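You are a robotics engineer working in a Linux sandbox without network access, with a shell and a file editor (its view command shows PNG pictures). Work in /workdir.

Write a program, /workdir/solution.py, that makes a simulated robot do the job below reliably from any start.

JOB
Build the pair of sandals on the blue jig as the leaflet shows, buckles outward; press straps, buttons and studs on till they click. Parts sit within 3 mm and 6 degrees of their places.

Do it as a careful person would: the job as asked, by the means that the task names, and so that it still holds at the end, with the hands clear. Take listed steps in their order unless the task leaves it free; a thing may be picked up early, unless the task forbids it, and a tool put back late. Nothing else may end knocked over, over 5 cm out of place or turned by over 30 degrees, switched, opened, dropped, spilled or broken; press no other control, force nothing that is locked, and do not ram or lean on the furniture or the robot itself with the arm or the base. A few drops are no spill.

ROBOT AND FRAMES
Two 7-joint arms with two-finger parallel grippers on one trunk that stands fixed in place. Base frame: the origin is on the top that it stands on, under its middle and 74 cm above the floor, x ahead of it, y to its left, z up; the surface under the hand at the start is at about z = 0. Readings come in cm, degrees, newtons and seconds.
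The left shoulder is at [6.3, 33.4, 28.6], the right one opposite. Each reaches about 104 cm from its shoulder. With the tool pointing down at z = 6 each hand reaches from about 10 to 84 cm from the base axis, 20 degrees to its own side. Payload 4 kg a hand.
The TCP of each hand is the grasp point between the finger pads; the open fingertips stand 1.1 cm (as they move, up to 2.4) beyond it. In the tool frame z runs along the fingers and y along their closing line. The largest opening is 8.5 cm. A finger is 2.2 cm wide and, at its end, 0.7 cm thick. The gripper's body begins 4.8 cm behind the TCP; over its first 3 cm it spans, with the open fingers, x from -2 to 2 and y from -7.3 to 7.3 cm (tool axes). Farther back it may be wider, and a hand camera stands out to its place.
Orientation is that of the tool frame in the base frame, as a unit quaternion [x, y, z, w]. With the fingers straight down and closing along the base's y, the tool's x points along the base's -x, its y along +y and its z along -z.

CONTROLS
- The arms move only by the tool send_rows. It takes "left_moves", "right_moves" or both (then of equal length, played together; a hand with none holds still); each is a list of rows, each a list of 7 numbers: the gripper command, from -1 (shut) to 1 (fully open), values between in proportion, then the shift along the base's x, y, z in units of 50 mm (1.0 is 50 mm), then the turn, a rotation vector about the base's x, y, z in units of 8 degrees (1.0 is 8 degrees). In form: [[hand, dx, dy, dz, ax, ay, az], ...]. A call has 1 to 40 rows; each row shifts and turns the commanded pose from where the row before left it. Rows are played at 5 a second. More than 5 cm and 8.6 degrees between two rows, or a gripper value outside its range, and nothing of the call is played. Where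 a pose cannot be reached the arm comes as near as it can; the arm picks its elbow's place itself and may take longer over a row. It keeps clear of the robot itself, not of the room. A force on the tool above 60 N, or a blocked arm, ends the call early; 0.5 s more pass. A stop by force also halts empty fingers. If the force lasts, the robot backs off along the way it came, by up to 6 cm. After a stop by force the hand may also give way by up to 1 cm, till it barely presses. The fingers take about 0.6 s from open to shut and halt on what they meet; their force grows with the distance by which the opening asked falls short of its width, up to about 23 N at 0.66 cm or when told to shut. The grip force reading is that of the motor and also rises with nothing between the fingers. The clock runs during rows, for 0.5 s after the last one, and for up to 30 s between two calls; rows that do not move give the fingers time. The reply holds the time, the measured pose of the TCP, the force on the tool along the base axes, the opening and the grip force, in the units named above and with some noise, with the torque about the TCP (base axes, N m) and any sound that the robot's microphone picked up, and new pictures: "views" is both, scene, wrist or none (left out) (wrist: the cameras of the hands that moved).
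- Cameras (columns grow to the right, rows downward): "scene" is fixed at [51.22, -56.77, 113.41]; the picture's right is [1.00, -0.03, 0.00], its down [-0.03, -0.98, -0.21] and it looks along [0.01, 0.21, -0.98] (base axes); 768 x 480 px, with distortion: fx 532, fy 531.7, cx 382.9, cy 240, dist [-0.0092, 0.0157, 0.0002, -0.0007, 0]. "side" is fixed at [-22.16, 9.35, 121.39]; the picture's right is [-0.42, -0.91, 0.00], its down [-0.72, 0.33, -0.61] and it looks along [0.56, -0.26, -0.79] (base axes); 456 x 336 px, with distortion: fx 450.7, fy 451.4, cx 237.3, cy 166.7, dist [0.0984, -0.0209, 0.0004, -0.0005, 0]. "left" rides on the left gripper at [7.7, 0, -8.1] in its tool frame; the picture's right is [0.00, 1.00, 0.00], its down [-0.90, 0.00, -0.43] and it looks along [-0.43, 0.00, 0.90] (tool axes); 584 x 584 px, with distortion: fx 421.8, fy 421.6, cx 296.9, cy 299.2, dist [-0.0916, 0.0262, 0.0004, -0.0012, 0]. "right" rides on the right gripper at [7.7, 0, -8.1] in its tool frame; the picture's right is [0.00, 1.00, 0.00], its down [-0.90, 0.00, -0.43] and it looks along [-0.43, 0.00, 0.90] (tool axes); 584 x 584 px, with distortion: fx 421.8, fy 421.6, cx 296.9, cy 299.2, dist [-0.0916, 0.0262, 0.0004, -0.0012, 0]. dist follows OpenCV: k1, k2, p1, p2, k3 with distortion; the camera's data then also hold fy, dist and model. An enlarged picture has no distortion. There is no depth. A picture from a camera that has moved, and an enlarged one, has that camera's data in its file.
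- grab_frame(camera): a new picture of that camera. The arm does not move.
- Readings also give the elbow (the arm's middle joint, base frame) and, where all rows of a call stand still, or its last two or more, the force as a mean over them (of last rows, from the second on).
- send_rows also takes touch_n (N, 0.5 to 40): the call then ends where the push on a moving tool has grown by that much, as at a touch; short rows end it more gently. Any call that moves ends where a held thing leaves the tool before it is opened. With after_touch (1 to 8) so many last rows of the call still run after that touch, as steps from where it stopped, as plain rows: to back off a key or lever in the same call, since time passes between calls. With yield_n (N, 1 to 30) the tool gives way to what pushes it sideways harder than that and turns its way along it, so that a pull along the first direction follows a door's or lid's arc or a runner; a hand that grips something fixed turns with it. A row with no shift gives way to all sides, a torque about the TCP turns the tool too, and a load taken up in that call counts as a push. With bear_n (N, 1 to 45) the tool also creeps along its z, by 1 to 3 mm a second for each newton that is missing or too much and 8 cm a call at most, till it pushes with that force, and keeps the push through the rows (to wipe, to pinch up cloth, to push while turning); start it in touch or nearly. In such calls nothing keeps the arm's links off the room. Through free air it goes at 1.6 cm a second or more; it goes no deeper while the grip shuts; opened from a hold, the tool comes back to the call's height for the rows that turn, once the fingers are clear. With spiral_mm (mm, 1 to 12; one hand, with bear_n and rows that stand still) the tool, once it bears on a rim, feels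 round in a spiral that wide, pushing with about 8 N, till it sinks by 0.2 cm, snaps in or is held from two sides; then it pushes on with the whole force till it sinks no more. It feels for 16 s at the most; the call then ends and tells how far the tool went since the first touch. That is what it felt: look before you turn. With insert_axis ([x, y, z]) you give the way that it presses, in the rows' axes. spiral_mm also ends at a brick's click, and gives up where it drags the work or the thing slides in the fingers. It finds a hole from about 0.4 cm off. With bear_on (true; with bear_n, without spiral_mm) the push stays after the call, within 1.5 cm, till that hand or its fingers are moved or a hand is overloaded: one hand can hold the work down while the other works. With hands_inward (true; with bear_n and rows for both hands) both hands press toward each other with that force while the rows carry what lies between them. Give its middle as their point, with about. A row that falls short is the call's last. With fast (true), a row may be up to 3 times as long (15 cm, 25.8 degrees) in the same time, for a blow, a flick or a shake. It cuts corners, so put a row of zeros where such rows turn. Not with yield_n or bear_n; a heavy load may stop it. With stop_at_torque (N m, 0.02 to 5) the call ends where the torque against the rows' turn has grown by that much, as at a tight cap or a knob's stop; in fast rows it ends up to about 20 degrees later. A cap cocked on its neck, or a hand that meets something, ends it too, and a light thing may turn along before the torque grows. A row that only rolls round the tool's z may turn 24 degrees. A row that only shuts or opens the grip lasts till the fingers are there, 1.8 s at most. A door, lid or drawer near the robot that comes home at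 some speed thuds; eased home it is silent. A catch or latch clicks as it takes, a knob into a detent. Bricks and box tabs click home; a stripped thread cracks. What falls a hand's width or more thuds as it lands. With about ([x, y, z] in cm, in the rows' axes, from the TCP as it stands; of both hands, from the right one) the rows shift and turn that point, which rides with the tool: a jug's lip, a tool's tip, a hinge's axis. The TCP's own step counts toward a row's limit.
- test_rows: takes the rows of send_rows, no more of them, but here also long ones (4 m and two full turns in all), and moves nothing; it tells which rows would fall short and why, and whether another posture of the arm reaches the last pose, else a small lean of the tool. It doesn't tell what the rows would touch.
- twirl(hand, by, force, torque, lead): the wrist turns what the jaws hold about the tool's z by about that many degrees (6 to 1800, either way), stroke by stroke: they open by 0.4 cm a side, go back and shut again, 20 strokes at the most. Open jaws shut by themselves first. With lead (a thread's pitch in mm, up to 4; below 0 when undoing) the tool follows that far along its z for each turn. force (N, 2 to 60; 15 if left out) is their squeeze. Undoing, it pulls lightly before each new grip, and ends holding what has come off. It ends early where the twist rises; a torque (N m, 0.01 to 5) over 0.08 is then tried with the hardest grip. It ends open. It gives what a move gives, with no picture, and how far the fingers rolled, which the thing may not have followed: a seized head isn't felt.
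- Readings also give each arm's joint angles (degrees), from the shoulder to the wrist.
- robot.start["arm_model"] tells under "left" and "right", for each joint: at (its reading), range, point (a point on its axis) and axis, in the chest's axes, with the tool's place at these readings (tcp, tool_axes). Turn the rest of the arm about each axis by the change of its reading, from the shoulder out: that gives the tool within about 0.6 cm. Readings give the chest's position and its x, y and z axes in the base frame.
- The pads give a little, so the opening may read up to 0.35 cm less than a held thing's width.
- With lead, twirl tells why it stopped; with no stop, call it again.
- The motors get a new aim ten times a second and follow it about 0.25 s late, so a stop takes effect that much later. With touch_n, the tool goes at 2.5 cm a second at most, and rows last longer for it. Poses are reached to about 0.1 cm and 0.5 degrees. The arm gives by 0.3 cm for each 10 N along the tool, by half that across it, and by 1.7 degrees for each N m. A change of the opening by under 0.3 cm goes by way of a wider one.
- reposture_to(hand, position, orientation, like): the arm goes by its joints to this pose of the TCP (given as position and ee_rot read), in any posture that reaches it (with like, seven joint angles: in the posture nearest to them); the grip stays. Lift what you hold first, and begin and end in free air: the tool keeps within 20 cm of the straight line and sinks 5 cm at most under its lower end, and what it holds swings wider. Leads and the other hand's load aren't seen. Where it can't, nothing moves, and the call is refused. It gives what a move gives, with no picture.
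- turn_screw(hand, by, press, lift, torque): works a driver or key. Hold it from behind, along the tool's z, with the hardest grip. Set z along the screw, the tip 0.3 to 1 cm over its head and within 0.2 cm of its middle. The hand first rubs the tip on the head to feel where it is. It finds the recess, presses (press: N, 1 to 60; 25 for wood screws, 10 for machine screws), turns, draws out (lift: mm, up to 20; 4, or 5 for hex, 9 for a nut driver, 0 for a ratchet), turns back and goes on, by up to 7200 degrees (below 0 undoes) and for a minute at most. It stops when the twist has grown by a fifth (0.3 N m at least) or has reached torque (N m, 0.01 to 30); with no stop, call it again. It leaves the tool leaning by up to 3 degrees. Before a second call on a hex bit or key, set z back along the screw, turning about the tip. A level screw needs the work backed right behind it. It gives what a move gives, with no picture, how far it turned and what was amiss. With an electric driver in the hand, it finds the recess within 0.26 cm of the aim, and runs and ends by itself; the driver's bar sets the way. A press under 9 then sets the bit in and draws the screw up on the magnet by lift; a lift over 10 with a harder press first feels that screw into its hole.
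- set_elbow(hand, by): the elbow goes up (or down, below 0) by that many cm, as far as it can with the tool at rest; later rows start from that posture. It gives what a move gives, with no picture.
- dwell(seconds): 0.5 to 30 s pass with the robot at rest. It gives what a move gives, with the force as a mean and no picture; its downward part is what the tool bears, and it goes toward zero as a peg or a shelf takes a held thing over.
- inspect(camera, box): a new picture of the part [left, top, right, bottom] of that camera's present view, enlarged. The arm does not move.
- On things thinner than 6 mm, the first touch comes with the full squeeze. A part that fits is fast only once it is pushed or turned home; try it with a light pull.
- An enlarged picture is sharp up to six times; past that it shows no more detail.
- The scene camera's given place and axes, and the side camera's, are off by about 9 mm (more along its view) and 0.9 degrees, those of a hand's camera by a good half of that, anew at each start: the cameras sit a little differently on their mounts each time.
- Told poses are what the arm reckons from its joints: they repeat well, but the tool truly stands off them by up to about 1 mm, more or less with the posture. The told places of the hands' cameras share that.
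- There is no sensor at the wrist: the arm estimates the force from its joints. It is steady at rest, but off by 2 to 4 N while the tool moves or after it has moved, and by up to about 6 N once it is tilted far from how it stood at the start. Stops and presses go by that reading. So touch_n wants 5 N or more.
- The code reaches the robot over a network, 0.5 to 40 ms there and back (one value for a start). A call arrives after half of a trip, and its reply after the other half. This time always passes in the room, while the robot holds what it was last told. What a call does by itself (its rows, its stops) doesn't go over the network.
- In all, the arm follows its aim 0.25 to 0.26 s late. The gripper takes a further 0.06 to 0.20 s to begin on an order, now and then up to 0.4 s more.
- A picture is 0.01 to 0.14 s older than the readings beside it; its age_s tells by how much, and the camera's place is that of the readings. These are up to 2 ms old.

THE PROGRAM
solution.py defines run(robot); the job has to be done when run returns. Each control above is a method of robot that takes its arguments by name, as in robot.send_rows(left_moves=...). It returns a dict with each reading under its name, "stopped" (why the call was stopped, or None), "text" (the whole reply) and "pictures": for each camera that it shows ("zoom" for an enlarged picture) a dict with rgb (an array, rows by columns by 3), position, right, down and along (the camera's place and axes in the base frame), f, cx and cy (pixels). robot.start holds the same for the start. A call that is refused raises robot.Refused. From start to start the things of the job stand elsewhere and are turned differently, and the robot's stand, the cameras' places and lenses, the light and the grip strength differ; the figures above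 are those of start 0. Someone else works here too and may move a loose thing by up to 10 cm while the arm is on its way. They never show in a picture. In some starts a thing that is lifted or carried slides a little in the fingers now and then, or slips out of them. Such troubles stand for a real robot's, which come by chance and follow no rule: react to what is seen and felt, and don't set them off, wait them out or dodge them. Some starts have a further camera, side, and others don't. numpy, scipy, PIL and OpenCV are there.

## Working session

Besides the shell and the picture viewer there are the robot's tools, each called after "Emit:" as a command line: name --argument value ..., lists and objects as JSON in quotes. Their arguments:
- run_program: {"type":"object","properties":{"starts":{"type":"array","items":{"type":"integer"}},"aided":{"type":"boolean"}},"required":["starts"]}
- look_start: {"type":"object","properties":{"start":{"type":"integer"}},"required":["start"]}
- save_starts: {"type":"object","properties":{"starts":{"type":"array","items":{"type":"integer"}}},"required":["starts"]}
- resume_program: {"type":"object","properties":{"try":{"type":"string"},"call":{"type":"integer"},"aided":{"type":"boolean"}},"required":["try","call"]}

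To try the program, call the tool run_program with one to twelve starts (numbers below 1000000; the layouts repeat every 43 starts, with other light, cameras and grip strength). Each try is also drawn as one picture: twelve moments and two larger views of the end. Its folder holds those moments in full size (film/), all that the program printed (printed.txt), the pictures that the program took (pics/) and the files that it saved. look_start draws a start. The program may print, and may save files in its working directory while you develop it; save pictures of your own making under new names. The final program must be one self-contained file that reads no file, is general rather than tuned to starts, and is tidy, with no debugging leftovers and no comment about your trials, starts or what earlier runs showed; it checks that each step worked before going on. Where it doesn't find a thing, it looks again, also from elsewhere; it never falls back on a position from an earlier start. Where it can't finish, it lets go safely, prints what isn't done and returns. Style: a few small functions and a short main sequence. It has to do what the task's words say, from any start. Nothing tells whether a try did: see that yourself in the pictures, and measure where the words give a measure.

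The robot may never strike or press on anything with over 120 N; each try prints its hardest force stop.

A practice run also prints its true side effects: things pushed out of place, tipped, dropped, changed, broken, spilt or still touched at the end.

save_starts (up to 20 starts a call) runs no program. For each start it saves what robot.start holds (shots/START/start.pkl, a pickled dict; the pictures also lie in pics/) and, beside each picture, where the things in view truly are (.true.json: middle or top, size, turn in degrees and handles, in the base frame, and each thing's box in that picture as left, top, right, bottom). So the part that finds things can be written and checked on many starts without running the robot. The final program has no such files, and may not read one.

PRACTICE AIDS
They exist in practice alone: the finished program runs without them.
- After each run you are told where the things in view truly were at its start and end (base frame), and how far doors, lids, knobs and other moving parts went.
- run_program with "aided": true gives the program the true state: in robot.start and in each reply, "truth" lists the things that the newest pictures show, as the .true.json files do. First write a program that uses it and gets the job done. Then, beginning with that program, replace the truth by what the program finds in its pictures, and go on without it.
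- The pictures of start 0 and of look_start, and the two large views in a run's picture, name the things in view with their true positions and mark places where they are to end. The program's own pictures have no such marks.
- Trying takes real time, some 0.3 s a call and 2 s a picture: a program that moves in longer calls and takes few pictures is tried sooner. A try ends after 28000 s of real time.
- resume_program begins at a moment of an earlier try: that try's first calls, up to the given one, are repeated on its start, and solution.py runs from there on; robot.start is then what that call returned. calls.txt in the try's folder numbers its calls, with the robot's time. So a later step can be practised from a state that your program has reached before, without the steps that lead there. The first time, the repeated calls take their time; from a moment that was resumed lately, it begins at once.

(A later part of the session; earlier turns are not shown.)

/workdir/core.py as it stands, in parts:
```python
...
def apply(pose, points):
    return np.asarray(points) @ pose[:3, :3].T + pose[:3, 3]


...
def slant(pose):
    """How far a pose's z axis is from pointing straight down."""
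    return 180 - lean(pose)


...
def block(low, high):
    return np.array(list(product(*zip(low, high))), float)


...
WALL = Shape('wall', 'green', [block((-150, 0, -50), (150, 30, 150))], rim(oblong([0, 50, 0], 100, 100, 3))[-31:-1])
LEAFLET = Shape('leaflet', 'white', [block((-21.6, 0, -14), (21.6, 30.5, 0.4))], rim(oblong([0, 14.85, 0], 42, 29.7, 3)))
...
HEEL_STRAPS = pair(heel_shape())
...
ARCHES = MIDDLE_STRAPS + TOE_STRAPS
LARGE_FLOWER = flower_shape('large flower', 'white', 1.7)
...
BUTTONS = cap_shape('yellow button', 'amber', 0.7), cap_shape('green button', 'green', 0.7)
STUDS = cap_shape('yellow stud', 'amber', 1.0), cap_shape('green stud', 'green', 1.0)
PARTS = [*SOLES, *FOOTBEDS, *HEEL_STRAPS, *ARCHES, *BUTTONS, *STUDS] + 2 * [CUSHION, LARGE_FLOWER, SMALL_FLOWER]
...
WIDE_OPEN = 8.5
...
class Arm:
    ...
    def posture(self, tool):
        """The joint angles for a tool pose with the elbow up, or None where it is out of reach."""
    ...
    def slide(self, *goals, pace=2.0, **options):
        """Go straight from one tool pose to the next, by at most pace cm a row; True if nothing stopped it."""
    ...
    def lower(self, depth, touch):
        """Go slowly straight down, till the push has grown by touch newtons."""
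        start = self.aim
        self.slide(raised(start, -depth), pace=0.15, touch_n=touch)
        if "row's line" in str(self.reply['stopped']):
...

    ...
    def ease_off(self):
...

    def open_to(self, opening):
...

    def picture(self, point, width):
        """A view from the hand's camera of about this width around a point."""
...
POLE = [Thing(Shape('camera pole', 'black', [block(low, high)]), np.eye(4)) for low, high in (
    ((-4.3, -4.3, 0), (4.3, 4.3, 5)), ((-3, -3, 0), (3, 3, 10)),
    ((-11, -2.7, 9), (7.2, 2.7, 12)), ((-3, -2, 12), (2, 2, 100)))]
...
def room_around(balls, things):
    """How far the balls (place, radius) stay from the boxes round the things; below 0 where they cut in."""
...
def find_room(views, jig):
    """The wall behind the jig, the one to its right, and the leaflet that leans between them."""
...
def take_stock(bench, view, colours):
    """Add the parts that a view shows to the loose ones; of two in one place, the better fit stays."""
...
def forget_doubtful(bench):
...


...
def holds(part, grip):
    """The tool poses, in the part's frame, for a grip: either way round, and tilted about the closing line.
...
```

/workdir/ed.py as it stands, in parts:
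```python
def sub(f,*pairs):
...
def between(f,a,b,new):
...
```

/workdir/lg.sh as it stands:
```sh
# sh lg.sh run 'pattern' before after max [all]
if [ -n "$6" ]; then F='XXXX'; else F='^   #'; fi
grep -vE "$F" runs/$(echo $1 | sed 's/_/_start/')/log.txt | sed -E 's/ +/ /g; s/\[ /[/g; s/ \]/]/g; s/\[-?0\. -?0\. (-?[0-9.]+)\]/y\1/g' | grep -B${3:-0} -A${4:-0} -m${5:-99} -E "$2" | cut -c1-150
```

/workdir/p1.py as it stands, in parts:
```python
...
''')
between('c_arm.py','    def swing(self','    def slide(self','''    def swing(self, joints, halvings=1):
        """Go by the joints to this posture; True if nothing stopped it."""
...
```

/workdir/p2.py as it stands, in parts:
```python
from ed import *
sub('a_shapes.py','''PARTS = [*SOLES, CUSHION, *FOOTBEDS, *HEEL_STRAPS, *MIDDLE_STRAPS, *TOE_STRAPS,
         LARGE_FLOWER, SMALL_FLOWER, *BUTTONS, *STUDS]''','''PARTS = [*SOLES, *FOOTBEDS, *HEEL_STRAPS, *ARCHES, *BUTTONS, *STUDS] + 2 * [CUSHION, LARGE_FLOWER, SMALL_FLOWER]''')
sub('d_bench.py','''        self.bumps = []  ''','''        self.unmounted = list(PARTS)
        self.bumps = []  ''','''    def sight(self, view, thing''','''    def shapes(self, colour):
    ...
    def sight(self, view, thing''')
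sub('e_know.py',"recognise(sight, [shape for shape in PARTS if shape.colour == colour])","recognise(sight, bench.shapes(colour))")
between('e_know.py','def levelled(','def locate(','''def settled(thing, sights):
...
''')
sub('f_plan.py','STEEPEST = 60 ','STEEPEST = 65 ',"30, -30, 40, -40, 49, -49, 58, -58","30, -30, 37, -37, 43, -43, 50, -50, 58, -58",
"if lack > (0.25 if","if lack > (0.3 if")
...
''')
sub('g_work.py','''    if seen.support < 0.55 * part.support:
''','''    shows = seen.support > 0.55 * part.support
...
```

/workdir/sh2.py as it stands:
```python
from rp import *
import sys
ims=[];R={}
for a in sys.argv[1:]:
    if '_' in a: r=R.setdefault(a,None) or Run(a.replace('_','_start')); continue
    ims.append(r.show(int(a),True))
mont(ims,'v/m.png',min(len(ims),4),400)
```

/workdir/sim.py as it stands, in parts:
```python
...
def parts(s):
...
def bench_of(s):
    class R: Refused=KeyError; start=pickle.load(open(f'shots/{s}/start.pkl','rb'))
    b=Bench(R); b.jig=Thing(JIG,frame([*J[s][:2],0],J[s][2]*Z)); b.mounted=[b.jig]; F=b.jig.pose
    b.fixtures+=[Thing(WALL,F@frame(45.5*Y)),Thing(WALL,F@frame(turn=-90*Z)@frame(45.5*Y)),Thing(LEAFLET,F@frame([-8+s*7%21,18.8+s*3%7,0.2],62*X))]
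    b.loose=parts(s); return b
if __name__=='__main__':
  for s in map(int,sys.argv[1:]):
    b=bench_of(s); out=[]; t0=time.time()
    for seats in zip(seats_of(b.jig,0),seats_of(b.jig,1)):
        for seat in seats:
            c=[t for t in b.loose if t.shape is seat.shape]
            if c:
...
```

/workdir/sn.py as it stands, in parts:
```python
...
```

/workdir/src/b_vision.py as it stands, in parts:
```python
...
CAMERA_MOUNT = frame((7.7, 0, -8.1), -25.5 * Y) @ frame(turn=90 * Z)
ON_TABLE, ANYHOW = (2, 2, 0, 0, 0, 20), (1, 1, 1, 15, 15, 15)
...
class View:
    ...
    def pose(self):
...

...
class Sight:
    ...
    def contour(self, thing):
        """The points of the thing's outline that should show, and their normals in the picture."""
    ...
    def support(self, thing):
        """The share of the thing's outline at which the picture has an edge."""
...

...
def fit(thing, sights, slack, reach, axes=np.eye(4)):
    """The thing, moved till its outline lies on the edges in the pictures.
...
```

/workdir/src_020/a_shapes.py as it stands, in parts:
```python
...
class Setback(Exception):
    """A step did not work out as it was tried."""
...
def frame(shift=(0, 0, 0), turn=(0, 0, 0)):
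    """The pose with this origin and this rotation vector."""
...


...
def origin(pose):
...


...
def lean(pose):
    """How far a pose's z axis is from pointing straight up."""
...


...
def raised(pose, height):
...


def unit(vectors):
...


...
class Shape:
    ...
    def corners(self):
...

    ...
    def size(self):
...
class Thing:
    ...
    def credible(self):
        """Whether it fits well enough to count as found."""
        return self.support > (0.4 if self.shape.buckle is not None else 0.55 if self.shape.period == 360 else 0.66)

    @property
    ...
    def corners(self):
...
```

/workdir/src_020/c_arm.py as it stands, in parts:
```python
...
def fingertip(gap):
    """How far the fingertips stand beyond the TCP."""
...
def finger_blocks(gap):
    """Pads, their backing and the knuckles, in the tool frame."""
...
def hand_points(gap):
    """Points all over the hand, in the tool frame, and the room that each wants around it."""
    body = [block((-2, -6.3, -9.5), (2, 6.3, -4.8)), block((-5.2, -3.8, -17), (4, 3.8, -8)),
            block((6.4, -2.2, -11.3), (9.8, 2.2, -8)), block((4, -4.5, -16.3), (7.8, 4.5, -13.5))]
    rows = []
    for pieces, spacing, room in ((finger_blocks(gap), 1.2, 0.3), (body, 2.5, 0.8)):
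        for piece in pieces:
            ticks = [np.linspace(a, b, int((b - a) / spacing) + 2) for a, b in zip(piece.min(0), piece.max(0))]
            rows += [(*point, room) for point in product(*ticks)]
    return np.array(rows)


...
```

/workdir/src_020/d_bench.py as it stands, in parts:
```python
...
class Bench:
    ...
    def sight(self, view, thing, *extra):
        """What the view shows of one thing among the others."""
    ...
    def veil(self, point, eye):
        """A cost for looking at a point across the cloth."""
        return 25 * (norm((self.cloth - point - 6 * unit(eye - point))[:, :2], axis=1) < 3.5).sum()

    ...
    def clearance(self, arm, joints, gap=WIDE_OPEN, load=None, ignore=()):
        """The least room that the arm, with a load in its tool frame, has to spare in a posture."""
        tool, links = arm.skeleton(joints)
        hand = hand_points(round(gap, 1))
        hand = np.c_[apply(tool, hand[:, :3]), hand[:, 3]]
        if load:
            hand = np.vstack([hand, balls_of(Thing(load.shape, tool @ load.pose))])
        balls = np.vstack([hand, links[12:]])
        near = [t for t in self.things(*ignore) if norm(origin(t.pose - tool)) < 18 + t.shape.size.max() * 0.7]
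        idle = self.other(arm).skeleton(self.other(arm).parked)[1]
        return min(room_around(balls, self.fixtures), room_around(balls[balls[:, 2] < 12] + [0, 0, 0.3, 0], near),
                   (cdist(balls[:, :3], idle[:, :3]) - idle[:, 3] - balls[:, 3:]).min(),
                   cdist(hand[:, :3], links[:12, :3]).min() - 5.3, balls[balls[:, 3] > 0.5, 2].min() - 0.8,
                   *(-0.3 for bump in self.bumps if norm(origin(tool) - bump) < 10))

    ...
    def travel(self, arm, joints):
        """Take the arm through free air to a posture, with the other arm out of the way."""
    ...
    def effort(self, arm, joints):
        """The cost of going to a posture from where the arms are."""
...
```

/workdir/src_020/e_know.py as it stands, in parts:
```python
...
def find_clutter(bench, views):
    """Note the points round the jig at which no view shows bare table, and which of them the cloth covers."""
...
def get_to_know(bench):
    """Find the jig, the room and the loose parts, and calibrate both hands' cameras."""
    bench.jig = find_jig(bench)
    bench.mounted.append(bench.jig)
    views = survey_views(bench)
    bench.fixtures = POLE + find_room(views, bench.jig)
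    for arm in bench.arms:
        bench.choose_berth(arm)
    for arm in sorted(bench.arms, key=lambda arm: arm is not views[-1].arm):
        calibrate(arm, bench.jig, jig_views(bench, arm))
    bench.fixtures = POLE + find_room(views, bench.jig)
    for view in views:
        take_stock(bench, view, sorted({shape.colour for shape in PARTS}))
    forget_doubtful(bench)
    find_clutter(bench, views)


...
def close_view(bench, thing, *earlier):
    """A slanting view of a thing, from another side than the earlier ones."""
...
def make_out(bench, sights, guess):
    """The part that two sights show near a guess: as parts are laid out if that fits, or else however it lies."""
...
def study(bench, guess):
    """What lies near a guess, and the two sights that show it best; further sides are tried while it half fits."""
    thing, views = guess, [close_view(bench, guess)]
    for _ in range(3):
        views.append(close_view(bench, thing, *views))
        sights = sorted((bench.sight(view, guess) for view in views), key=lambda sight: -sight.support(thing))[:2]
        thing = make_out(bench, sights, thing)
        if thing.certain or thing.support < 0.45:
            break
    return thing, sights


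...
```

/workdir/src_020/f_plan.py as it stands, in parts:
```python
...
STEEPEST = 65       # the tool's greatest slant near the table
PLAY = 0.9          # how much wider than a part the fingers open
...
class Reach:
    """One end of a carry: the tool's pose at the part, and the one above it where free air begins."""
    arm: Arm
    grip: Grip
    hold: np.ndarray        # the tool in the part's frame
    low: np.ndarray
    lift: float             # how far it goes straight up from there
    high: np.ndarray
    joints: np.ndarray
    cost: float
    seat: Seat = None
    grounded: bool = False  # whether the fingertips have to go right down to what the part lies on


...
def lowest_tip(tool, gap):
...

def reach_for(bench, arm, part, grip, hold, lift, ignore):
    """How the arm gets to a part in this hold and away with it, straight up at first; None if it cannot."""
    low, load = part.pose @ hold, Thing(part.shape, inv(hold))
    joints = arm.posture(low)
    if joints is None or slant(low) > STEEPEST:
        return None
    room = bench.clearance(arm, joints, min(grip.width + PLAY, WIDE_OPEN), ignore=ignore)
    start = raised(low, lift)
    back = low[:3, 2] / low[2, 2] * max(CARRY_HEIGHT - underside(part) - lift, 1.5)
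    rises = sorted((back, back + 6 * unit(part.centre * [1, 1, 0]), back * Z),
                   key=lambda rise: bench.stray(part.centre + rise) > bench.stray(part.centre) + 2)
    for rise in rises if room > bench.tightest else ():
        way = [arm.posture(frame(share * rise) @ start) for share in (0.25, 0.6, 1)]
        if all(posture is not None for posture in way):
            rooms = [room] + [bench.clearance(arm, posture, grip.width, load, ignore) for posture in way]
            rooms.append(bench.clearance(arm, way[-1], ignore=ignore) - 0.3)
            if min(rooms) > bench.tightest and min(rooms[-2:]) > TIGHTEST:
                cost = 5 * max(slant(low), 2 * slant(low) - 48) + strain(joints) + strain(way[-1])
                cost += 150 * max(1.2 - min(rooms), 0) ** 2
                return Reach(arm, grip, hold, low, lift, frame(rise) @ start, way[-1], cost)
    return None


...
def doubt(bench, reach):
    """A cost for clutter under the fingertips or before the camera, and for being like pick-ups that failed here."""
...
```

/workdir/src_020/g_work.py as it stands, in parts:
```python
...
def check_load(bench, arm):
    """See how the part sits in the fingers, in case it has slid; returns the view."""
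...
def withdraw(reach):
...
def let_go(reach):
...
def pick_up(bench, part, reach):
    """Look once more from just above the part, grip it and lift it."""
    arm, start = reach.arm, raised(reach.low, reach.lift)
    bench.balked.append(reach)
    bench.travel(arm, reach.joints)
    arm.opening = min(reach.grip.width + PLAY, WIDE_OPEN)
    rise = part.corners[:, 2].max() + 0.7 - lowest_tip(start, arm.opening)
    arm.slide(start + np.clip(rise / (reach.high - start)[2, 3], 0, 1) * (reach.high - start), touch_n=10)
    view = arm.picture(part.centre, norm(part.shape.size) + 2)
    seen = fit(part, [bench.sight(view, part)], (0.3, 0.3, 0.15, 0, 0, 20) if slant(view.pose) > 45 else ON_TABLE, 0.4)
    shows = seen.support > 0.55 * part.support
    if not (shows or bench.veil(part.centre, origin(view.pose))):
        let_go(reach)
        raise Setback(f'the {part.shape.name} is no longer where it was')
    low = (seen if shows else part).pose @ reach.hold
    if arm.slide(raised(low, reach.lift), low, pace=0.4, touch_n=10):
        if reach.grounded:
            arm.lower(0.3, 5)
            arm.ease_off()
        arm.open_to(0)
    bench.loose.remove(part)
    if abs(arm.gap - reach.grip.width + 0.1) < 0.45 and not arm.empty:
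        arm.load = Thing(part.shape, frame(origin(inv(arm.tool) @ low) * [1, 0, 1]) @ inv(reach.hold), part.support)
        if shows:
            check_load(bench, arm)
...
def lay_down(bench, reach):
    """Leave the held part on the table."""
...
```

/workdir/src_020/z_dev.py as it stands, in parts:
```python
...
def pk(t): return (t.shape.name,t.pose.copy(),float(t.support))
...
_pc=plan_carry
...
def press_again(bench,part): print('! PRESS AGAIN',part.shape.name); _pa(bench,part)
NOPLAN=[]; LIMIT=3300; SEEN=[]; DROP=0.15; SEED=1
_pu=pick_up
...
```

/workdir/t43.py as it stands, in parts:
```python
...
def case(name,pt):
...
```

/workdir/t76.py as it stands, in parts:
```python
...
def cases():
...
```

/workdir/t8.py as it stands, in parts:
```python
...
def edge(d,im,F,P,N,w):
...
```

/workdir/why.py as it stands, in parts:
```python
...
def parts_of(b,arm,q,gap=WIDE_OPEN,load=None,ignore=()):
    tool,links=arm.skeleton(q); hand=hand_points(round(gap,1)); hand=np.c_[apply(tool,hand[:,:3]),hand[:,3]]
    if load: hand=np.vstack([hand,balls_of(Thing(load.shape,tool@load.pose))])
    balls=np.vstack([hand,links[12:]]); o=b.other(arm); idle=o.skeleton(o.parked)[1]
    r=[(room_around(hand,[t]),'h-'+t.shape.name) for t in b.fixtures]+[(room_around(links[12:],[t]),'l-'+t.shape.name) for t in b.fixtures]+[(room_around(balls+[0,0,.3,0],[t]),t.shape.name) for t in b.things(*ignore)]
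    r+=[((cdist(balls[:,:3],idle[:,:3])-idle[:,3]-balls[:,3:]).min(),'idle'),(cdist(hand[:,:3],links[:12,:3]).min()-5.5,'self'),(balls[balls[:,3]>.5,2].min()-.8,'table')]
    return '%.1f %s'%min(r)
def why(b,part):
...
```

```bash
cd /workdir && cat > t79.py <<'E'
from t43 import *
b,part,seat=case('020_28',np.array([2.7,-44.4,2])); why(b,part)
pick,put=S._pc(b,part,seat); print(pick and (pick.arm.name,pick.grip,slant(pick.low),pick.cost,pick.arm.posture(pick.low)))
b,part,seat=case('020_23',np.array([18,-40,2])); why(b,part)
E
python3 t79.py; sh lg.sh 020_28 'PLAN right toe strap' 1 8 1 all; sh lg.sh 020_23 'PLAN .* heel strap' 0 0 8;  sh lg.sh 016_28 'PLAN right toe' 0 2 3; cat runs/021_start28/log.txt | cut -c1-200 | tail -20
```

```text
right toe strap [  2.54 -44.51   0.  ] [ 0.  -0.  87.9]
   349 r g6 t58 -0.4 self OK; r g0 t58 -1.6 l-wall; l g24 t30 -2.3 idle; l g24 t30 -2.3 idle; l g24 t37 -2.5 idle; l g24 t43 -2.5 idle; l g24 t50 -2.5 idle; l g24 t58 -2.5 idle
('right', Grip(point=(0, 0, 4.97), angle=6, width=0.48, depth=0.25, span=0.0, risk=150, mounts=False, leans=(0, 30)), np.float64(58.000000037546556), np.float64(1990.9108761877462), array([-21.85,  53.47,   0.  , 141.15, -31.34,  45.13,   8.9 ]))
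right heel strap [  9.   -44.39  -0.  ] [ 0.  -0.  89.1]
   133 r g-130 t37 5.0 self OK; r g-130 t30 4.5 self OK; r g-50 t30 4.3 self OK; r g-50 t37 4.3 self OK; r g-180 t37 4.1 self OK; r g-50 t43 4.0 right middle strap OK; r g-110 t30 3.9 right middle strap OK; r g-180 t43 3.6 right sole OK
 fit #536 face_buckle right toe strap y-0. y-0. 0.90
PLAN right toe strap [2.55 -44.53 -0.] y87.8 0.9 right tilt 58 cost 1985 80 RELAY [47.99 -1.17 1.34] [-71.9 -5.7 139.1] cpu 1.7
 #540 t952 repo l p[37.39 26.32 54.76] F[2. 1. -1.] gap 8.48 [3 0 -9 62 0 110 -20] 
 #541 t960 repo r p[17.73 -43.5 17.3] F[2. 2. 1.] gap 8.53 [-12 37 1 117 14 82 8] 
 #542 t965 send r p[8.67 -44.17 11.68] F[2. 0. 2.] gap 1.35 right hand out of reach, approached as far as the arm can: row 6 (row 6: the arm would mee
 fit #543 pick_up right toe strap [0.05 -0.02 0.05] y-0.2 0.98
 #544 t968 send r p[5.13 -44.38 9.46] F[2. 1. 4.] gap 1.35 right hand out of reach, approached as far as the arm can: row 12 (row 12: the arm would me
 #545 t969 send r p[5.13 -44.38 9.46] F[2. 2. 3.] gap 2.29 
 #546 t972 send r p[17.76 -43.49 17.36] F[1. 2. 2.] gap 2.29 
 #547 t974 send r p[17.78 -43.43 17.33] F[1. 2. 2.] gap 8.53 
PLAN right heel strap [9. -44.39 -0.] y89.1 0.94 right tilt 30 cost 284 163 RELAY [46.32 -47.22 0.] y0. cpu 22.3
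--
PLAN left heel strap [11.73 -19.29 -0.] y-8.7 0.99 left tilt 0 cost 132 18 home cpu 0.1
--
PLAN right heel strap [4.59 -39.41 5.69] [128.8 12.9 -52.4] 0.87 right tilt 62 cost 2846 442 RELAY [33.56 -5.5 2.86] [180. -87. -45.] cpu 0.5
--
PLAN right heel strap [3.82 -39.17 5.89] [129.8 5.3 -60.] 0.72 right tilt 62 cost 2786 441 RELAY [33.58 -5.52 2.53] [-0. -81.3 135.] cpu 1.0
--
PLAN right heel strap [3.48 -39.13 5.83] [128.8 4.4 -65.4] 0.8 right tilt 63 cost 3263 442 RELAY [33.58 -5.53 2.51] [-0. -79.9 135.] cpu 1.9
--
PLAN right heel strap [3.25 -39.06 5.76] [127.5 4.5 -68.3] 0.82 right tilt 63 cost 3925 268 RELAY [45.09 -45.87 3.06] [180. -84.7 -90.] cpu 2.2
--
PLAN right heel strap [-3.87 -39.18 5.2] [180. 0. -94.7] 0.8 right tilt 43 cost 1579 432 RELAY [34.22 -4.82 2.56] [-48.2 -64. 166.2] cpu 0.7
--
PLAN right heel strap [-4.13 -39.08 5.2] [180. 0. -97.2] 0.82 right tilt 43 cost 2166 433 RELAY [34.22 -4.82 2.56] [-48.2 -64. 166.2] cpu 0.6
NOPLAN right toe strap [2.56 -44.48 0.] y87.5
Setback: neither hand can get at the right toe strap.
 see #369 #372 right toe strap (0.89) -> right toe strap [2.58 -44.49 -0.] y87.6 0.91 cpu 0.7
--
NOPLAN right toe strap [2.58 -44.49 -0.] y87.6
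Setback: neither hand can get at the right toe strap.
 see #374 #376 right toe strap (0.91) -> right toe strap [2.56 -44.52 -0.] y87.6 0.90 cpu 1.0
--
NOPLAN right toe strap [2.56 -44.52 -0.] y87.6
Not done (dev): ['right toe strap'] 
 see #378 #380 large flower (0.74) -> large flower [28.23 -12.7 -0.23] [70.7 -54.7 15.3] 0.00 cpu 0.2cat: runs/021_start28/log.txt: No such file or directory
```

```bash
cd /workdir && python3 - <<'E'
from ed import *
sub('a_shapes.py',"""        return self.support > (0.4 if self.shape.buckle is not None else 0.55 if self.shape.period == 360 else 0.66)
""","""        easily_mistaken = self.shape.period < 360 and lean(self.pose) > 1
        return self.support > (0.4 if self.shape.buckle is not None else 0.66 if easily_mistaken else 0.55)
""")
sub('e_know.py',"""    \"\"\"What lies near a guess, and the two sights that show it best; further sides are tried while it half fits.\"\"\"
    thing, views = guess, [close_view(bench, guess)]
    for _ in range(3):
        views.append(close_view(bench, thing, *views))
        sights = sorted((bench.sight(view, guess) for view in views), key=lambda sight: -sight.support(thing))[:2]
        thing = make_out(bench, sights, thing)
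        if thing.certain or thing.support < 0.45:
            break
    return thing, sights
""","""    \"\"\"What lies near a guess, and the two sights that show it best.

    More views are taken while it only half fits, and fresh ones if it lies at the pictures' edge.
    \"\"\"
    thing, views = guess, [close_view(bench, guess)]
    for _ in range(3):
        views.append(close_view(bench, thing, *views))
        sights = sorted((bench.sight(view, guess) for view in views),
                        key=lambda sight: -sight.support(thing) * len(sight.contour(thing)[0]))[:2]
        aim, thing = thing.centre, make_out(bench, sights, thing)
        centred = norm(thing.centre - aim) < 2.5
        if thing.support < 0.45 or thing.certain and centred:
            break
        if not centred:
            views = [close_view(bench, thing)]
    return thing, sights
""")
sub('d_bench.py',"links[:12, :3]).min() - 5.3","links[:12, :3]).min() - 5.8",
"[:, :2], axis=1) < 3.5).sum()","[:, :2], axis=1) < 5).sum()")
sub('f_plan.py',"""def reach_for(bench, arm, part, grip, hold, lift, ignore):
    \"\"\"How the arm gets to a part in this hold and away with it, straight up at first; None if it cannot.\"\"\"
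    low, load = part.pose @ hold, Thing(part.shape, inv(hold))
    joints = arm.posture(low)
    if joints is None or slant(low) > STEEPEST:
        return None
    room = bench.clearance(arm, joints, min(grip.width + PLAY, WIDE_OPEN), ignore=ignore)
""","""def reach_for(bench, arm, part, grip, hold, lift, ignore, aside=0):
    \"\"\"How the arm gets to a part in this hold and away with it, straight up at first; None if it cannot.

    A hand that stays aside opens wider, and draws the part over as it shuts.
    \"\"\"
    low, load = part.pose @ hold @ frame(aside * Y), Thing(part.shape, inv(hold))
    joints, opening = arm.posture(low), min(grip.width + PLAY + 2 * abs(aside), WIDE_OPEN)
    if joints is None or slant(low) > STEEPEST:
        return None
    room = bench.clearance(arm, joints, opening, ignore=ignore)
""","""                cost += 150 * max(1.2 - min(rooms), 0) ** 2
                return Reach(arm, grip, hold, low, lift,""","""                cost += 150 * max(1.2 - min(rooms), 0) ** 2 + 300 * abs(aside)
                return Reach(arm, grip, hold, opening, low, lift,""",
"""    hold: np.ndarray        # the tool in the part's frame
""","""    hold: np.ndarray        # the tool in the part's frame
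    opening: float
""",
"""        for arm in bench.arms:
            if reach := reach_for(bench, arm, part, grip, hold, 1.8, ignore):
                cost = reach.cost + risk + doubt(bench, reach) + bench.effort(arm, reach.joints) / 6
                yield replace(reach, cost=cost, grounded=lack > 0)
""","""        for arm in bench.arms:
            for aside in (0,) if grip.mounts or grip.width > 3 else (0, 1, -1):
                if reach := reach_for(bench, arm, part, grip, hold, 1.8, ignore, aside):
                    cost = reach.cost + risk + doubt(bench, reach) + bench.effort(arm, reach.joints) / 6
                    yield replace(reach, cost=cost, grounded=lack > 0)
                    break
""")
sub('g_work.py',"""    \"\"\"Look once more from just above the part, grip it and lift it.\"\"\"
    arm, start = reach.arm, raised(reach.low, reach.lift)
    bench.balked.append(reach)
    bench.travel(arm, reach.joints)
    arm.opening = min(reach.grip.width + PLAY, WIDE_OPEN)
    rise = part.corners[:, 2].max() + 0.7 - lowest_tip(start, arm.opening)
    arm.slide(start + np.clip(rise / (reach.high - start)[2, 3], 0, 1) * (reach.high - start), touch_n=10)
    view = arm.picture(part.centre, norm(part.shape.size) + 2)
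    seen = fit(part, [bench.sight(view, part)], (0.3, 0.3, 0.15, 0, 0, 20) if slant(view.pose) > 45 else ON_TABLE, 0.4)
    shows = seen.support > 0.55 * part.support
    if not (shows or bench.veil(part.centre, origin(view.pose))):
        let_go(reach)
        raise Setback(f'the {part.shape.name} is no longer where it was')
    low = (seen if shows else part).pose @ reach.hold
    if arm.slide(raised(low, reach.lift), low, pace=0.4, touch_n=10):
""","""    \"\"\"Look once more from just above the part, grip it and lift it. Under the cloth's edge, come from the side.\"\"\"
    arm, start = reach.arm, raised(reach.low, reach.lift)
    veiled = part.shape.size.max() < 4 and bench.veil(part.centre, origin(reach.low @ CAMERA_MOUNT)) > 0
    run_up = frame(3 * veiled * unit(reach.low[:3, 0] * [1, 1, 0]))
    bench.balked.append(reach)
    bench.travel(arm, reach.joints)
    arm.opening = reach.opening
    rise = part.corners[:, 2].max() + 0.7 - lowest_tip(start, arm.opening)
    above = start + np.clip(rise / (reach.high - start)[2, 3], 0, 1) * (reach.high - start)
    arm.slide(run_up @ reach.high, run_up @ above, touch_n=10)
    view = arm.picture(part.centre, norm(part.shape.size) + 2)
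    seen = fit(part, [bench.sight(view, part)], (0.3, 0.3, 0.15, 0, 0, 20) if slant(view.pose) > 45 else ON_TABLE, 0.4)
    shows = seen.support > 0.55 * part.support
    if not (shows or veiled):
        let_go(reach)
        raise Setback(f'the {part.shape.name} is no longer where it was')
    low = (seen if shows else part).pose @ inv(part.pose) @ reach.low
    if arm.slide(run_up @ raised(low, reach.lift), run_up @ low, low, pace=0.4, touch_n=10):
""")
E
sh build.sh; python3 t79.py | cut -c1-330; cat > t80.py <<'E'
from t43 import *
for c in ('020_2',[20.4,6.2,0]),('018_26',[32.4,44.6,0]):
    b,part,seat=case(c[0],np.array(c[1]))
    if not len(b.cloth):
        import t76; b2,views=t76.load('runs/'+c[0].replace('_','_start')); find_clutter(b2,views); b.cloth=b2.cloth
    d=(b.cloth-part.centre)[:,:2]; near=d[norm(d,axis=1)<5]; print(norm(d,axis=1).min(),unit(near.mean(0)))
    pick,put=S._pc(b,part,seat); print(pick.arm.name,slant(pick.low),pick.cost,pick.low[:3,0],b.veil(part.centre,origin(pick.low@CAMERA_MOUNT)),put.seat is seat)
E
python3 t80.py
```

```text
right toe strap [  2.54 -44.51   0.  ] [ 0.  -0.  87.9]
   349 r g6 t58 -0.4 self; r g0 t58 -1.6 l-wall; l g24 t30 -2.3 idle; l g24 t30 -2.3 idle; l g24 t37 -2.5 idle; l g24 t43 -2.5 idle; l g24 t50 -2.5 idle; l g24 t58 -2.5 idle
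('right', Grip(point=(0, 0, 4.97), angle=6, width=0.48, depth=0.25, span=0.0, risk=150, mounts=False, leans=(0, 30)), np.float64(58.000000037546556), np.float64(2138.823973183413), array([-23.81,  53.23,   0.  , 140.35, -33.09,  46.26,   8.69]))
right heel strap [  9.   -44.39  -0.  ] [ 0.  -0.  89.1]
   133 r g-130 t37 5.0 self OK; r g-130 t30 4.5 self OK; r g-50 t30 4.3 self OK; r g-50 t37 4.3 self OK; r g-180 t37 4.1 self OK; r g-50 t43 4.0 right middle strap OK; r g-110 t30 3.9 right middle strap OK; r g-180 t43 3.6 right sole OK
0.6293308189786563 [-0.33  0.95]
right 0.0 362.6833333326539 [ 0.6 -0.8 -0. ] 100 True
1.7730917702264684 [0.37 0.93]
left 0.0 271.53820829197184 [-0.56 -0.83  0.  ] 0 True
```

```bash
cd /workdir && python3 - <<'E'
from ed import *
between('g_work.py','def pick_up(','def lay_down(','''def run_up(bench, part, reach):
    """The shift from which the fingers can come at a part from the side, where there is room for that."""
    shift = frame(3 * unit(reach.low[:3, 0] * [1, 1, 0]))
    joints = reach.arm.posture(shift @ reach.low)
    free = joints is not None and bench.clearance(reach.arm, joints, reach.opening, ignore=[part]) > 0
    return shift if free else np.eye(4)


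def close_in(bench, part, reach):
    """Look once more from just above the part and shut the fingers on it. Returns the aim and if the part showed."""
    arm, start = reach.arm, raised(reach.low, reach.lift)
    under_cloth = part.shape.size.max() < 4 and np.any(norm(bench.cloth - part.centre, axis=1) < 3)
    shift = run_up(bench, part, reach) if under_cloth else np.eye(4)
    arm.opening = reach.opening
    rise = part.corners[:, 2].max() + 0.7 - lowest_tip(start, arm.opening)
    above = start + np.clip(rise / (reach.high - start)[2, 3], 0, 1) * (reach.high - start)
    arm.slide(shift @ reach.high, shift @ above, touch_n=10)
    view = arm.picture(part.centre, norm(part.shape.size) + 2)
    seen = fit(part, [bench.sight(view, part)], (0.3, 0.3, 0.15, 0, 0, 20) if slant(view.pose) > 45 else ON_TABLE, 0.4)
    shows = seen.support > 0.55 * part.support
    if not (shows or under_cloth):
        let_go(reach)
        raise Setback(f'the {part.shape.name} is no longer where it was')
    low = (seen if shows else part).pose @ inv(part.pose) @ reach.low
    if arm.slide(shift @ raised(low, reach.lift), shift @ low, low, pace=0.4, touch_n=10):
        if reach.grounded:
            arm.lower(0.3, 5)
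            arm.ease_off()
        arm.open_to(0)
    return low, shows


def pick_up(bench, part, reach):
    """Grip a part, make sure that it is held as planned, and lift it."""
    arm = reach.arm
    bench.balked.append(reach)
    bench.travel(arm, reach.joints)
    low, shows = close_in(bench, part, reach)
    bench.loose.remove(part)
    if abs(arm.gap - reach.grip.width + 0.1) < 0.45 and not arm.empty:
        arm.load = Thing(part.shape, frame(origin(inv(arm.tool) @ low) * [1, 0, 1]) @ inv(reach.hold), part.support)
        if shows:
            check_load(bench, arm)
    leeway = 0.19 if part.shape in ARCHES and lean(part.pose) < 1 else 0.6      # a buckle on the other leg exceeds it
    if not arm.load or arm.load.support < 0.35 * part.support or abs((arm.load.pose @ reach.hold)[1, 3]) > leeway:
        bench.loose.append(part)
        let_go(reach)
        raise Setback(f'the fingers missed the {part.shape.name}')
    bench.balked.pop()
    withdraw(reach)


''')
E
sh build.sh; sh lg.sh 020_7 'PLAN left middle strap' 0 40 3 all | cut -c1-140 | tail -60
```

```text
PLAN left middle strap [10.56 3.55 0.] y53.6 0.99 left tilt 37 cost 338 307 home cpu 0.2
 #405 t737 repo r p[26.59 -57.53 54.79] F[-1. 0. -0.] gap 8.51 [-26 -1 24 63 0 110 70] 
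 #406 t745 repo l p[16.24 -0.75 13.93] F[-1. -0. -0.] gap 8.51 [60 42 0 90 -14 82 -18] 
 #407 t748 send l p[13.48 1.22 9.48] F[-1. 0. 1.] gap 6.42 
 fit #408 pick_up left middle strap [0.03 0.02 -0.03] y0.3 0.96
 #409 t753 send l p[10.97 3.15 3.35] F[1. 0. -1.] gap 6.42 
 #410 t754 send l p[10.97 3.15 3.35] Fy-1. gap 5.51 
 load #411 [-0.16 0.05 0.06] y1.6 0.41
 #412 t756 send l p[16.3 -0.72 13.83] F[-1. 1. -2.] gap 5.51 
 #413 t758 repo r p[26.62 -57.52 54.77] F[-2. 0. 1.] gap 8.51 [-26 -1 24 63 0 110 70] 
 #414 t760 send l p[23.22 -4.19 11.79] F[1. 2. -0.] gap 5.51 
 #415 t761 repo l p[23.1 -4.24 11.88] F[2. 2. -1.] gap 5.51 [65 48 -2 78 2 84 4] 
 #416 t762 send l p[29.41 -9.87 11.86] F[-1. 1. -1.] gap 5.51 
 #417 t763 repo l p[29.46 -9.8 11.83] F[-1. 0. -0.] gap 5.51 [70 53 -2 66 17 87 28] 
 #418 t765 send l p[34.15 -16.93 13.94] F[2. 0. 1.] gap 5.51 
 #419 t766 repo l p[34.16 -16.94 13.92] F[1. 1. -0.] gap 5.51 [76 58 -1 54 32 89 52] 
 load #420 y0. y-0. 0.76
 #421 t770 send l p[37.94 -13.19 6.82] F[2. -1. -0.] gap 5.51 
 load #422 y0. y0. 0.56
 fit #422 aim_at left sole [-0.06 -0.07 -0.06] y0.5 0.87
 #423 t772 send l p[37.84 -13.21 6.35] F[1. -0. 0.] gap 5.51 
 #424 t775 send l p[37.87 -13.28 5.3] F[-1. 2. -0.] gap 5.51 TOUCH
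 #425 t776 send l p[37.88 -13.3 5.28] F[-0. 2. 1.] gap 5.51 
 #426 t777 send l p[37.89 -13.31 5.26] F[-1. 3. 4.] gap 5.51 
 #427 t778 send l p[37.89 -13.32 5.26] F[-1. 3. 4.] gap 5.51 
 #428 t778 send l p[37.88 -13.33 5.21] F[-1. 3. 6.] gap 5.51 
 #429 t779 send l p[37.89 -13.34 5.18] F[-1. 4. 8.] gap 5.51 
 #430 t780 send l p[37.89 -13.35 5.18] F[-1. 4. 8.] gap 5.51 
 #431 t781 send l p[37.9 -13.36 5.17] F[-2. 4. 10.] gap 5.51 
 #432 t782 send l p[37.9 -13.36 5.16] F[-2. 4. 12.] gap 5.51 
 #433 t783 send l p[37.91 -13.38 5.15] F[-1. 4. 14.] gap 5.51 
 #434 t784 send l p[37.92 -13.39 5.13] F[-3. 5. 16.] gap 5.51 
 #435 t785 send l p[37.92 -13.39 5.13] F[-3. 5. 15.] gap 5.51 
 #436 t786 send l p[37.91 -13.38 5.12] F[-2. 4. 17.] gap 5.51 
 #437 t787 send l p[37.92 -13.34 5.18] F[2. 2. 3.] gap 5.51 
 INS left middle strap MISS #422 [0.02 0.05] 0.44/-0 0.42/1 0.40/4 0.40/4 0.35/6 0.32/8 0.32/8 0.31/10 0.30/12 0.29/14 0.27/16 0.27/15 0.26/
 #438 t788 send l p[37.83 -13.3 6.47] F[1. -1. -1.] gap 5.51 
 #439 t789 send l p[37.83 -13.31 6.76] F[1. 0. -2.] gap 5.51 
 load #440 y0. y-0. 0.51
 fit #440 aim_at left sole [-0.03 -0.11 -0.07] y-0.2 0.83
 #441 t790 send l p[37.86 -13.31 6.32] F[1. 2. -1.] gap 5.51 
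```

```bash
cd /workdir && grep -A130 'PLAN left middle strap' runs/020_start7/log.txt | grep -E 'INS|pop|snap|Setback|PLAN|PRESS|load|aim_at' | sed -E 's/ +/ /g' | cut -c1-260 | head -30; python3 sh2.py 020_7 408 411 420 422
```

```text
PLAN left middle strap [10.56 3.55 0. ] [ 0. -0. 53.6] 0.99 left tilt 37 cost 338 307 home cpu 0.2
 load #411 [-0.16 0.05 0.06] [ 0. -0. 1.6] 0.41
 load #420 [-0. 0. 0.] [-0. 0. -0.] 0.76
 load #422 [0. 0. 0.] [0. 0. 0.] 0.56
 fit #422 aim_at left sole [-0.06 -0.07 -0.06] [ 0. -0. 0.5] 0.87
 INS left middle strap MISS #422 [0.02 0.05] 0.44/-0 0.42/1 0.40/4 0.40/4 0.35/6 0.32/8 0.32/8 0.31/10 0.30/12 0.29/14 0.27/16 0.27/15 0.26/17 0.32/3
 load #440 [0. 0. 0.] [ 0. 0. -0.] 0.51
 fit #440 aim_at left sole [-0.03 -0.11 -0.07] [ 0. 0. -0.2] 0.83
 INS left middle strap MISS #440 [ 0.01 -0.01] 0.40/0 0.39/1 0.37/4 0.37/3 0.35/5 0.34/7 0.32/9 0.32/9 0.30/11 0.29/13 0.28/14 0.28/14 0.27/16 0.33/1
 load #458 [-0. -0. 0.] [-0. 0. 0.] 0.52
 fit #458 aim_at left sole [-0.02 -0.08 -0.03] [ 0. -0. -0.6] 0.73
 INS left middle strap MISS #458 [ 0.05 -0.04] 0.36/1 0.36/2 0.34/4 0.34/3 0.32/5 0.30/6 0.28/9 0.28/9 0.26/11 0.25/12 0.22/14 0.21/14 0.20/16 0.26/1
 #474 t824 send l p[ 37.77 -13.36 6.48] F[ 1. 1. -1.] gap 5.51 heard: pop
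 load #476 [-0. 0. 0.] [ 0. 0. -0.] 0.56
 fit #476 aim_at left sole [-0.06 -0.13 -0.05] [ 0. 0. -0.6] 0.82
 INS left middle strap MISS #476 [-0.01 -0.04] 1.16/1
 load #481 [ 0. -0. 0.] [0. 0. 0.] 0.53
 fit #481 aim_at left sole [-0.04 -0.12 -0.05] [ 0. 0. -0.7] 0.72
 #483 t834 send l p[ 37.82 -13.25 5.17] F[2. 1. 0.] gap 5.51 heard: snap TOUCH
 INS left middle strap OK #481 [ 0.09 -0.02] 0.30/0<snap>
PLAN right middle strap [ 72.84 -27.9 0.91] [ 90.1 -10.2 -84.9] 0.77 right tilt 38 cost 227 332 RELAY [ 52.83 -35.51 -0. ] [ 0. 0. 180.] cpu 3.4
 load #524 [-0.06 -0.32 0.04] [ 0. -0. -1.4] 0.89
```

View /workdir/v/m.png

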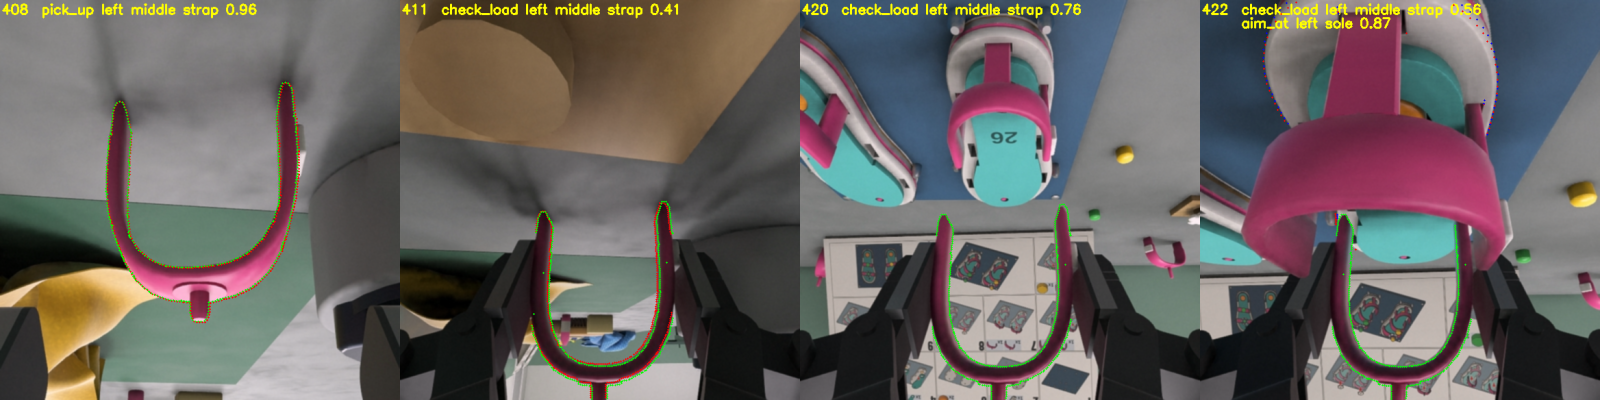

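```bash
cd /workdir && python3 - <<'E'
from ed import *
sub('c_arm.py',"""    rows = []
    for pieces, spacing, room in ((finger_blocks(gap), 1.2, 0.3), (body, 2.5, 0.8)):
""","""    inner_links = block((-1.9, -gap / 2, -4), (1.9, gap / 2, fingertip(gap) - 5))
    rows = []
    for pieces, spacing, room in ((finger_blocks(gap) + [inner_links], 1.2, 0.3), (body, 2.5, 0.8)):
""")
E
sh build.sh; cat > t81.py <<'E'
from t43 import *
b,part,seat=case('020_7',np.array([10.56,3.55,2]))
pick,put=S._pc(b,part,seat); print(pick.arm.name,slant(pick.low),pick.cost,put.cost,put.seat is seat)
g=part.shape.grips[0]
for h in list(holds(part,g)):
    T=Thing(part.shape,seat.pose); low=T.pose@h; hp=hand_points(round(g.width,1)); hp=np.c_[apply(low,hp[:,:3]),hp[:,3]]
    print('%d:%.1f'%(slant(low)*np.sign(low[:3,2]@seat.pose[:3,1]),room_around(hp+[0,0,.3,0],[t for t in b.mounted if t.shape in HEEL_STRAPS])),end=' ')
E
python3 t81.py; (timeout 560 python3 mc.py 0 15 > o1.txt 2>&1 &); timeout 560 python3 mc.py 15 30 > o2.txt 2>&1; sleep 5; cat o1.txt o2.txt | cut -c1-400
```

```text
right 9.9999999885909 116.69784790812142 54.97561613563814 False
0:1.3 0:1.8 -1:0.9 9:0.7 -10:1.9 19:0.1 -20:1.9 29:-0.1 -30:1.6 36:-0.5 -37:1.6 42:-0.9 -43:1.5 49:-1.1 -50:1.5 57:-1.7 -58:1.5 0:1.3 -1:0.9 0:1.8 -10:1.9 9:0.7 -20:1.9 19:0.1 -30:1.6 29:-0.1 -37:1.6 36:-0.5 -43:1.5 42:-0.9 -50:1.5 49:-1.1 -58:1.5 57:-1.7 0 45s yelstu neither,FAIL [ 74. -20.]
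3 29s leftoestr there is no place to look ,FAIL [65. -8.]
5 16s heecus there is no place to look ,FAIL [ 70. -16.]
6 21s larflo there is no place to look ,FAIL [58.  8.]; smaflo neither,FAIL [56. 14.]
18 26s larflo neither,FAIL [56. 24.]
19 37s heecus there is no place to look ,FAIL [ 72. -13.]; rigtoestr neither,FAIL [ 77. -19.]
22 29s lefmidstr R:r t43 c661+219,15s
26 23s rigtoestr neither,FAIL [ 65. -32.]
27 25s grebut the right arm has no free ,the right arm has no free ,r t10 c627+88
```

```bash
cd /workdir && cat > t82.py <<'E'
from t76 import *
O={}
for d,s in cases():
    if s%2!=int(sys.argv[1]): continue
    x=load(d)
    if not x: continue
    b,views=x; b.fixtures=POLE+find_room(views,b.jig)
    for v in views: take_stock(b,v,sorted({shape.colour for shape in PARTS}))
    forget_doubtful(b); find_clutter(b,views)
    O[s]=dict(fix=[t.pose for t in b.fixtures[4:]],jig=b.jig.pose,loose=[S.pk(t) for t in b.loose],clutter=b.clutter,cloth=b.cloth)
    L=inv(b.jig.pose)@b.fixtures[6].pose
    print(s,'leaf',origin(L)[:2].round(1),'walls',[round(norm(origin(f.pose-b.jig.pose)),1) for f in b.fixtures[4:6]],'cloth',len(b.cloth),'near',[(t.shape.name,round(norm(b.cloth-t.centre,axis=1).min(),1)) for t in b.loose if len(b.cloth) and t.support>.8 and norm(b.cloth-t.centre,axis=1).min()<4.5],flush=True)
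pickle.dump(O,open('lay%s.pkl'%sys.argv[1],'wb'))
E
(python3 t82.py 0 > o1.txt 2>&1 &) ; python3 t82.py 1 > o2.txt 2>&1; sleep 10; cat o1.txt o2.txt | sed 's/np.float64//g' | sort -n
```

```text
1 leaf [ 1.2 25.4] walls [(46.0), (46.0)] cloth 130 near []
2 leaf [ 8.4 19. ] walls [(46.0), (45.6)] cloth 141 near []
3 leaf [ 2.  24.6] walls [(45.6), (45.6)] cloth 123 near []
4 leaf [-1.2 24.6] walls [(46.0), (45.6)] cloth 115 near []
5 leaf [-1.2 25.4] walls [(45.6), (45.6)] cloth 129 near [('yellow button', (3.7))]
6 leaf [11.6 24.6] walls [(45.2), (45.6)] cloth 139 near []
7 leaf [ 2.  23.8] walls [(45.6), (46.0)] cloth 128 near []
8 leaf [ 2.  24.6] walls [(45.6), (45.6)] cloth 138 near []
9 leaf [ 2.  24.6] walls [(46.0), (45.6)] cloth 136 near []
10 leaf [ 0.4 24.6] walls [(45.6), (46.0)] cloth 139 near []
11 leaf [-3.6 25.4] walls [(45.6), (46.0)] cloth 128 near []
12 leaf [-0.4 25.4] walls [(45.6), (45.6)] cloth 128 near []
13 leaf [-0.4 25.4] walls [(46.0), (45.6)] cloth 137 near []
14 leaf [ 0.4 25.4] walls [(45.2), (45.6)] cloth 125 near []
15 leaf [-0.4 25.4] walls [(45.6), (45.6)] cloth 130 near []
16 leaf [ 2.8 25.4] walls [(45.6), (45.6)] cloth 126 near []
17 leaf [-2.8 25.4] walls [(45.2), (46.0)] cloth 134 near []
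18 leaf [-1.2 26.2] walls [(46.0), (46.0)] cloth 116 near []
19 leaf [-12.4  24.6] walls [(45.6), (45.6)] cloth 140 near []
20 leaf [-0.4 25.4] walls [(45.6), (46.0)] cloth 138 near []
21 leaf [ 2.  24.6] walls [(45.6), (45.6)] cloth 135 near [('heel cushion', (3.9))]
22 leaf [ 2.  23.8] walls [(45.6), (45.6)] cloth 125 near []
23 leaf [-7.6 23.8] walls [(45.6), (46.0)] cloth 137 near []
24 leaf [11.6 21.4] walls [(45.6), (45.6)] cloth 127 near []
25 leaf [ 0.4 24.6] walls [(45.6), (46.0)] cloth 134 near []
26 leaf [ 2.  24.6] walls [(45.6), (45.6)] cloth 116 near []
27 leaf [ 2.8 23.8] walls [(45.6), (45.6)] cloth 137 near []
28 leaf [-0.4 25.4] walls [(45.6), (46.0)] cloth 124 near []
29 leaf [-0.4 24.6] walls [(45.6), (45.6)] cloth 140 near []
```

```bash
cd /workdir && python3 - <<'E'
s=open('sim.py').read()
s=s.replace("    b.loose=parts(s); return b","""    b.loose=parts(s)
    if s in LAY:
        L=LAY[s]; b.fixtures[4:]=[Thing(sh,p) for sh,p in zip((WALL,WALL,LEAFLET),L['fix'])]; b.clutter=L['clutter']; b.cloth=L['cloth']
        for sh,k in ((LARGE_FLOWER,2),(BUTTONS[1],1),(STUDS[1],1)):
            b.loose+=[Thing(sh,t[1],1) for t in sorted((t for t in L['loose'] if t[0]==sh.name),key=lambda t:-t[2])[:k]]
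    else: b.fixtures[6].pose=F@frame([0,25,0.2],62*X)
    return b""").replace("NAME={","LAY={**pickle.load(open('lay0.pkl','rb')),**pickle.load(open('lay1.pkl','rb'))}\nNAME={")
open('sim.py','w').write(s)
E
(timeout 570 python3 mc.py 0 15 v > o1.txt 2>&1 &); timeout 570 python3 mc.py 15 30 v > o2.txt 2>&1; sleep 5; cat o1.txt o2.txt | cut -c1-400
```

```text
Traceback (most recent call last):
  File "/workdir/mc.py", line 1, in <module>
    from sim import *
  File "/workdir/sim.py", line 7, in <module>
    LAY={**pickle.load(open('lay0.pkl','rb')),**pickle.load(open('lay1.pkl','rb'))}
                       ~~~~^^^^^^^^^^^^^^^^^
FileNotFoundError: [Errno 2] No such file or directory: 'lay0.pkl'

Traceback (most recent call last):
  File "/workdir/mc.py", line 1, in <module>
    from sim import *
  File "/workdir/sim.py", line 7, in <module>
    LAY={**pickle.load(open('lay0.pkl','rb')),**pickle.load(open('lay1.pkl','rb'))}
                       ~~~~^^^^^^^^^^^^^^^^^
FileNotFoundError: [Errno 2] No such file or directory: 'lay0.pkl'
```

```bash
cd /workdir && ls lay*; (timeout 570 python3 mc.py 0 15 v > o1.txt 2>&1 & timeout 570 python3 mc.py 15 30 v > o2.txt 2>&1; wait); cat o1.txt o2.txt | cut -c1-400
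```

```text
lay0.pkl
lay1.pkl
0 41s larflo R:r t30 c508+199; smaflo R:r t43 c339+259
1 33s larflo R:r t20 c552+145; smaflo R:r t37 c313+231
2 58s rigtoestr R:r t43 c374+225; larflo R:r t20 c446+142; smaflo R:r t30 c287+198
3 41s leftoestr R:r t20 c133+105; smaflo R:r t20 c119+136
5 32s smaflo R:r t10 c56+90
6 47s righeestr neither,FAIL [  7. -46.]; rigmidstr R:r t30 c213+157; rigtoestr R:r t20 c155+109
7 41s lefmidstr R:r t10 c112+55; rigtoestr R:r t43 c410+224; smaflo R:r t10 c80+92
8 35s larflo R:r t10 c235+92; smaflo R:r t20 c103+142
15 36s rigtoestr R:r t30 c189+164
18 33s righeestr R:l t43 c364+222
19 38s larflo R:r t20 c462+142; smaflo R:r t20 c105+143
20 32s rigmidstr R:l t10 c117+61
21 42s rigmidstr R:r t10 c105+55; leftoestr R:r t0 c48+8
22 29s lefmidstr r t43 c453+237
23 48s rigmidstr R:r t0 c43+12
24 40s lefheestr R:r t0 c166+8; rigtoestr R:r t30 c360+164; smaflo R:r t10 c80+95
```

```bash
cd /workdir && sed -i 's/min()-5.5/min()-5.8/' why.py; python3 why.py "6:right heel strap" | cut -c1-500; sh lg.sh 016_6 'PLAN right heel' 0 3 2; sh lg.sh 015_6 'PLAN right heel' 0 3 2
```

```text
right heel strap [  7.75 -45.2    0.  ] [  0.    0.  -15.3]
   132 r g-50 t58 0.2 right middle strap OK; r g-90 t30 -0.6 l-wall; r g90 t30 -0.7 right middle strap; r g-70 t43 -0.8 right middle strap; r g90 t37 -1.1 right middle strap; r g-70 t58 -1.4 right middle strap; r g-70 t50 -1.5 right middle strap; r g-90 t37 -1.5 l-wall
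PLAN right heel strap [16.21 -46.28 0.] y58.8 0.97 left tilt 20 cost 221 104 RELAY [42.01 -34.44 -0.] y90. cpu 2.3
 fit #244 pick_up right heel strap [-0.05 0.01 -0.] y-0.2 0.98
 load #247 [0.11 -0.19 0.] y-1.4 0.75
 load #252 [-0.02 0.04 0.06] [1.7 0.3 -0.] 0.92
--
PLAN right heel strap [41.68 -34.62 0.] y91.4 0.94 right tilt 0 cost 33 58 home cpu 0.1
 fit #267 pick_up right heel strap [-0.01 -0.08 0.] y0.1 0.99
 load #270 [0.01 -0.07 0.] y-0.5 0.95
 load #275 y0. y0. 0.79
```

```bash
cd /workdir && sed -i 's/DROP=0.15/DROP=0.0/' src/z_dev.py && sh build.sh
```

```text
(no output)
```

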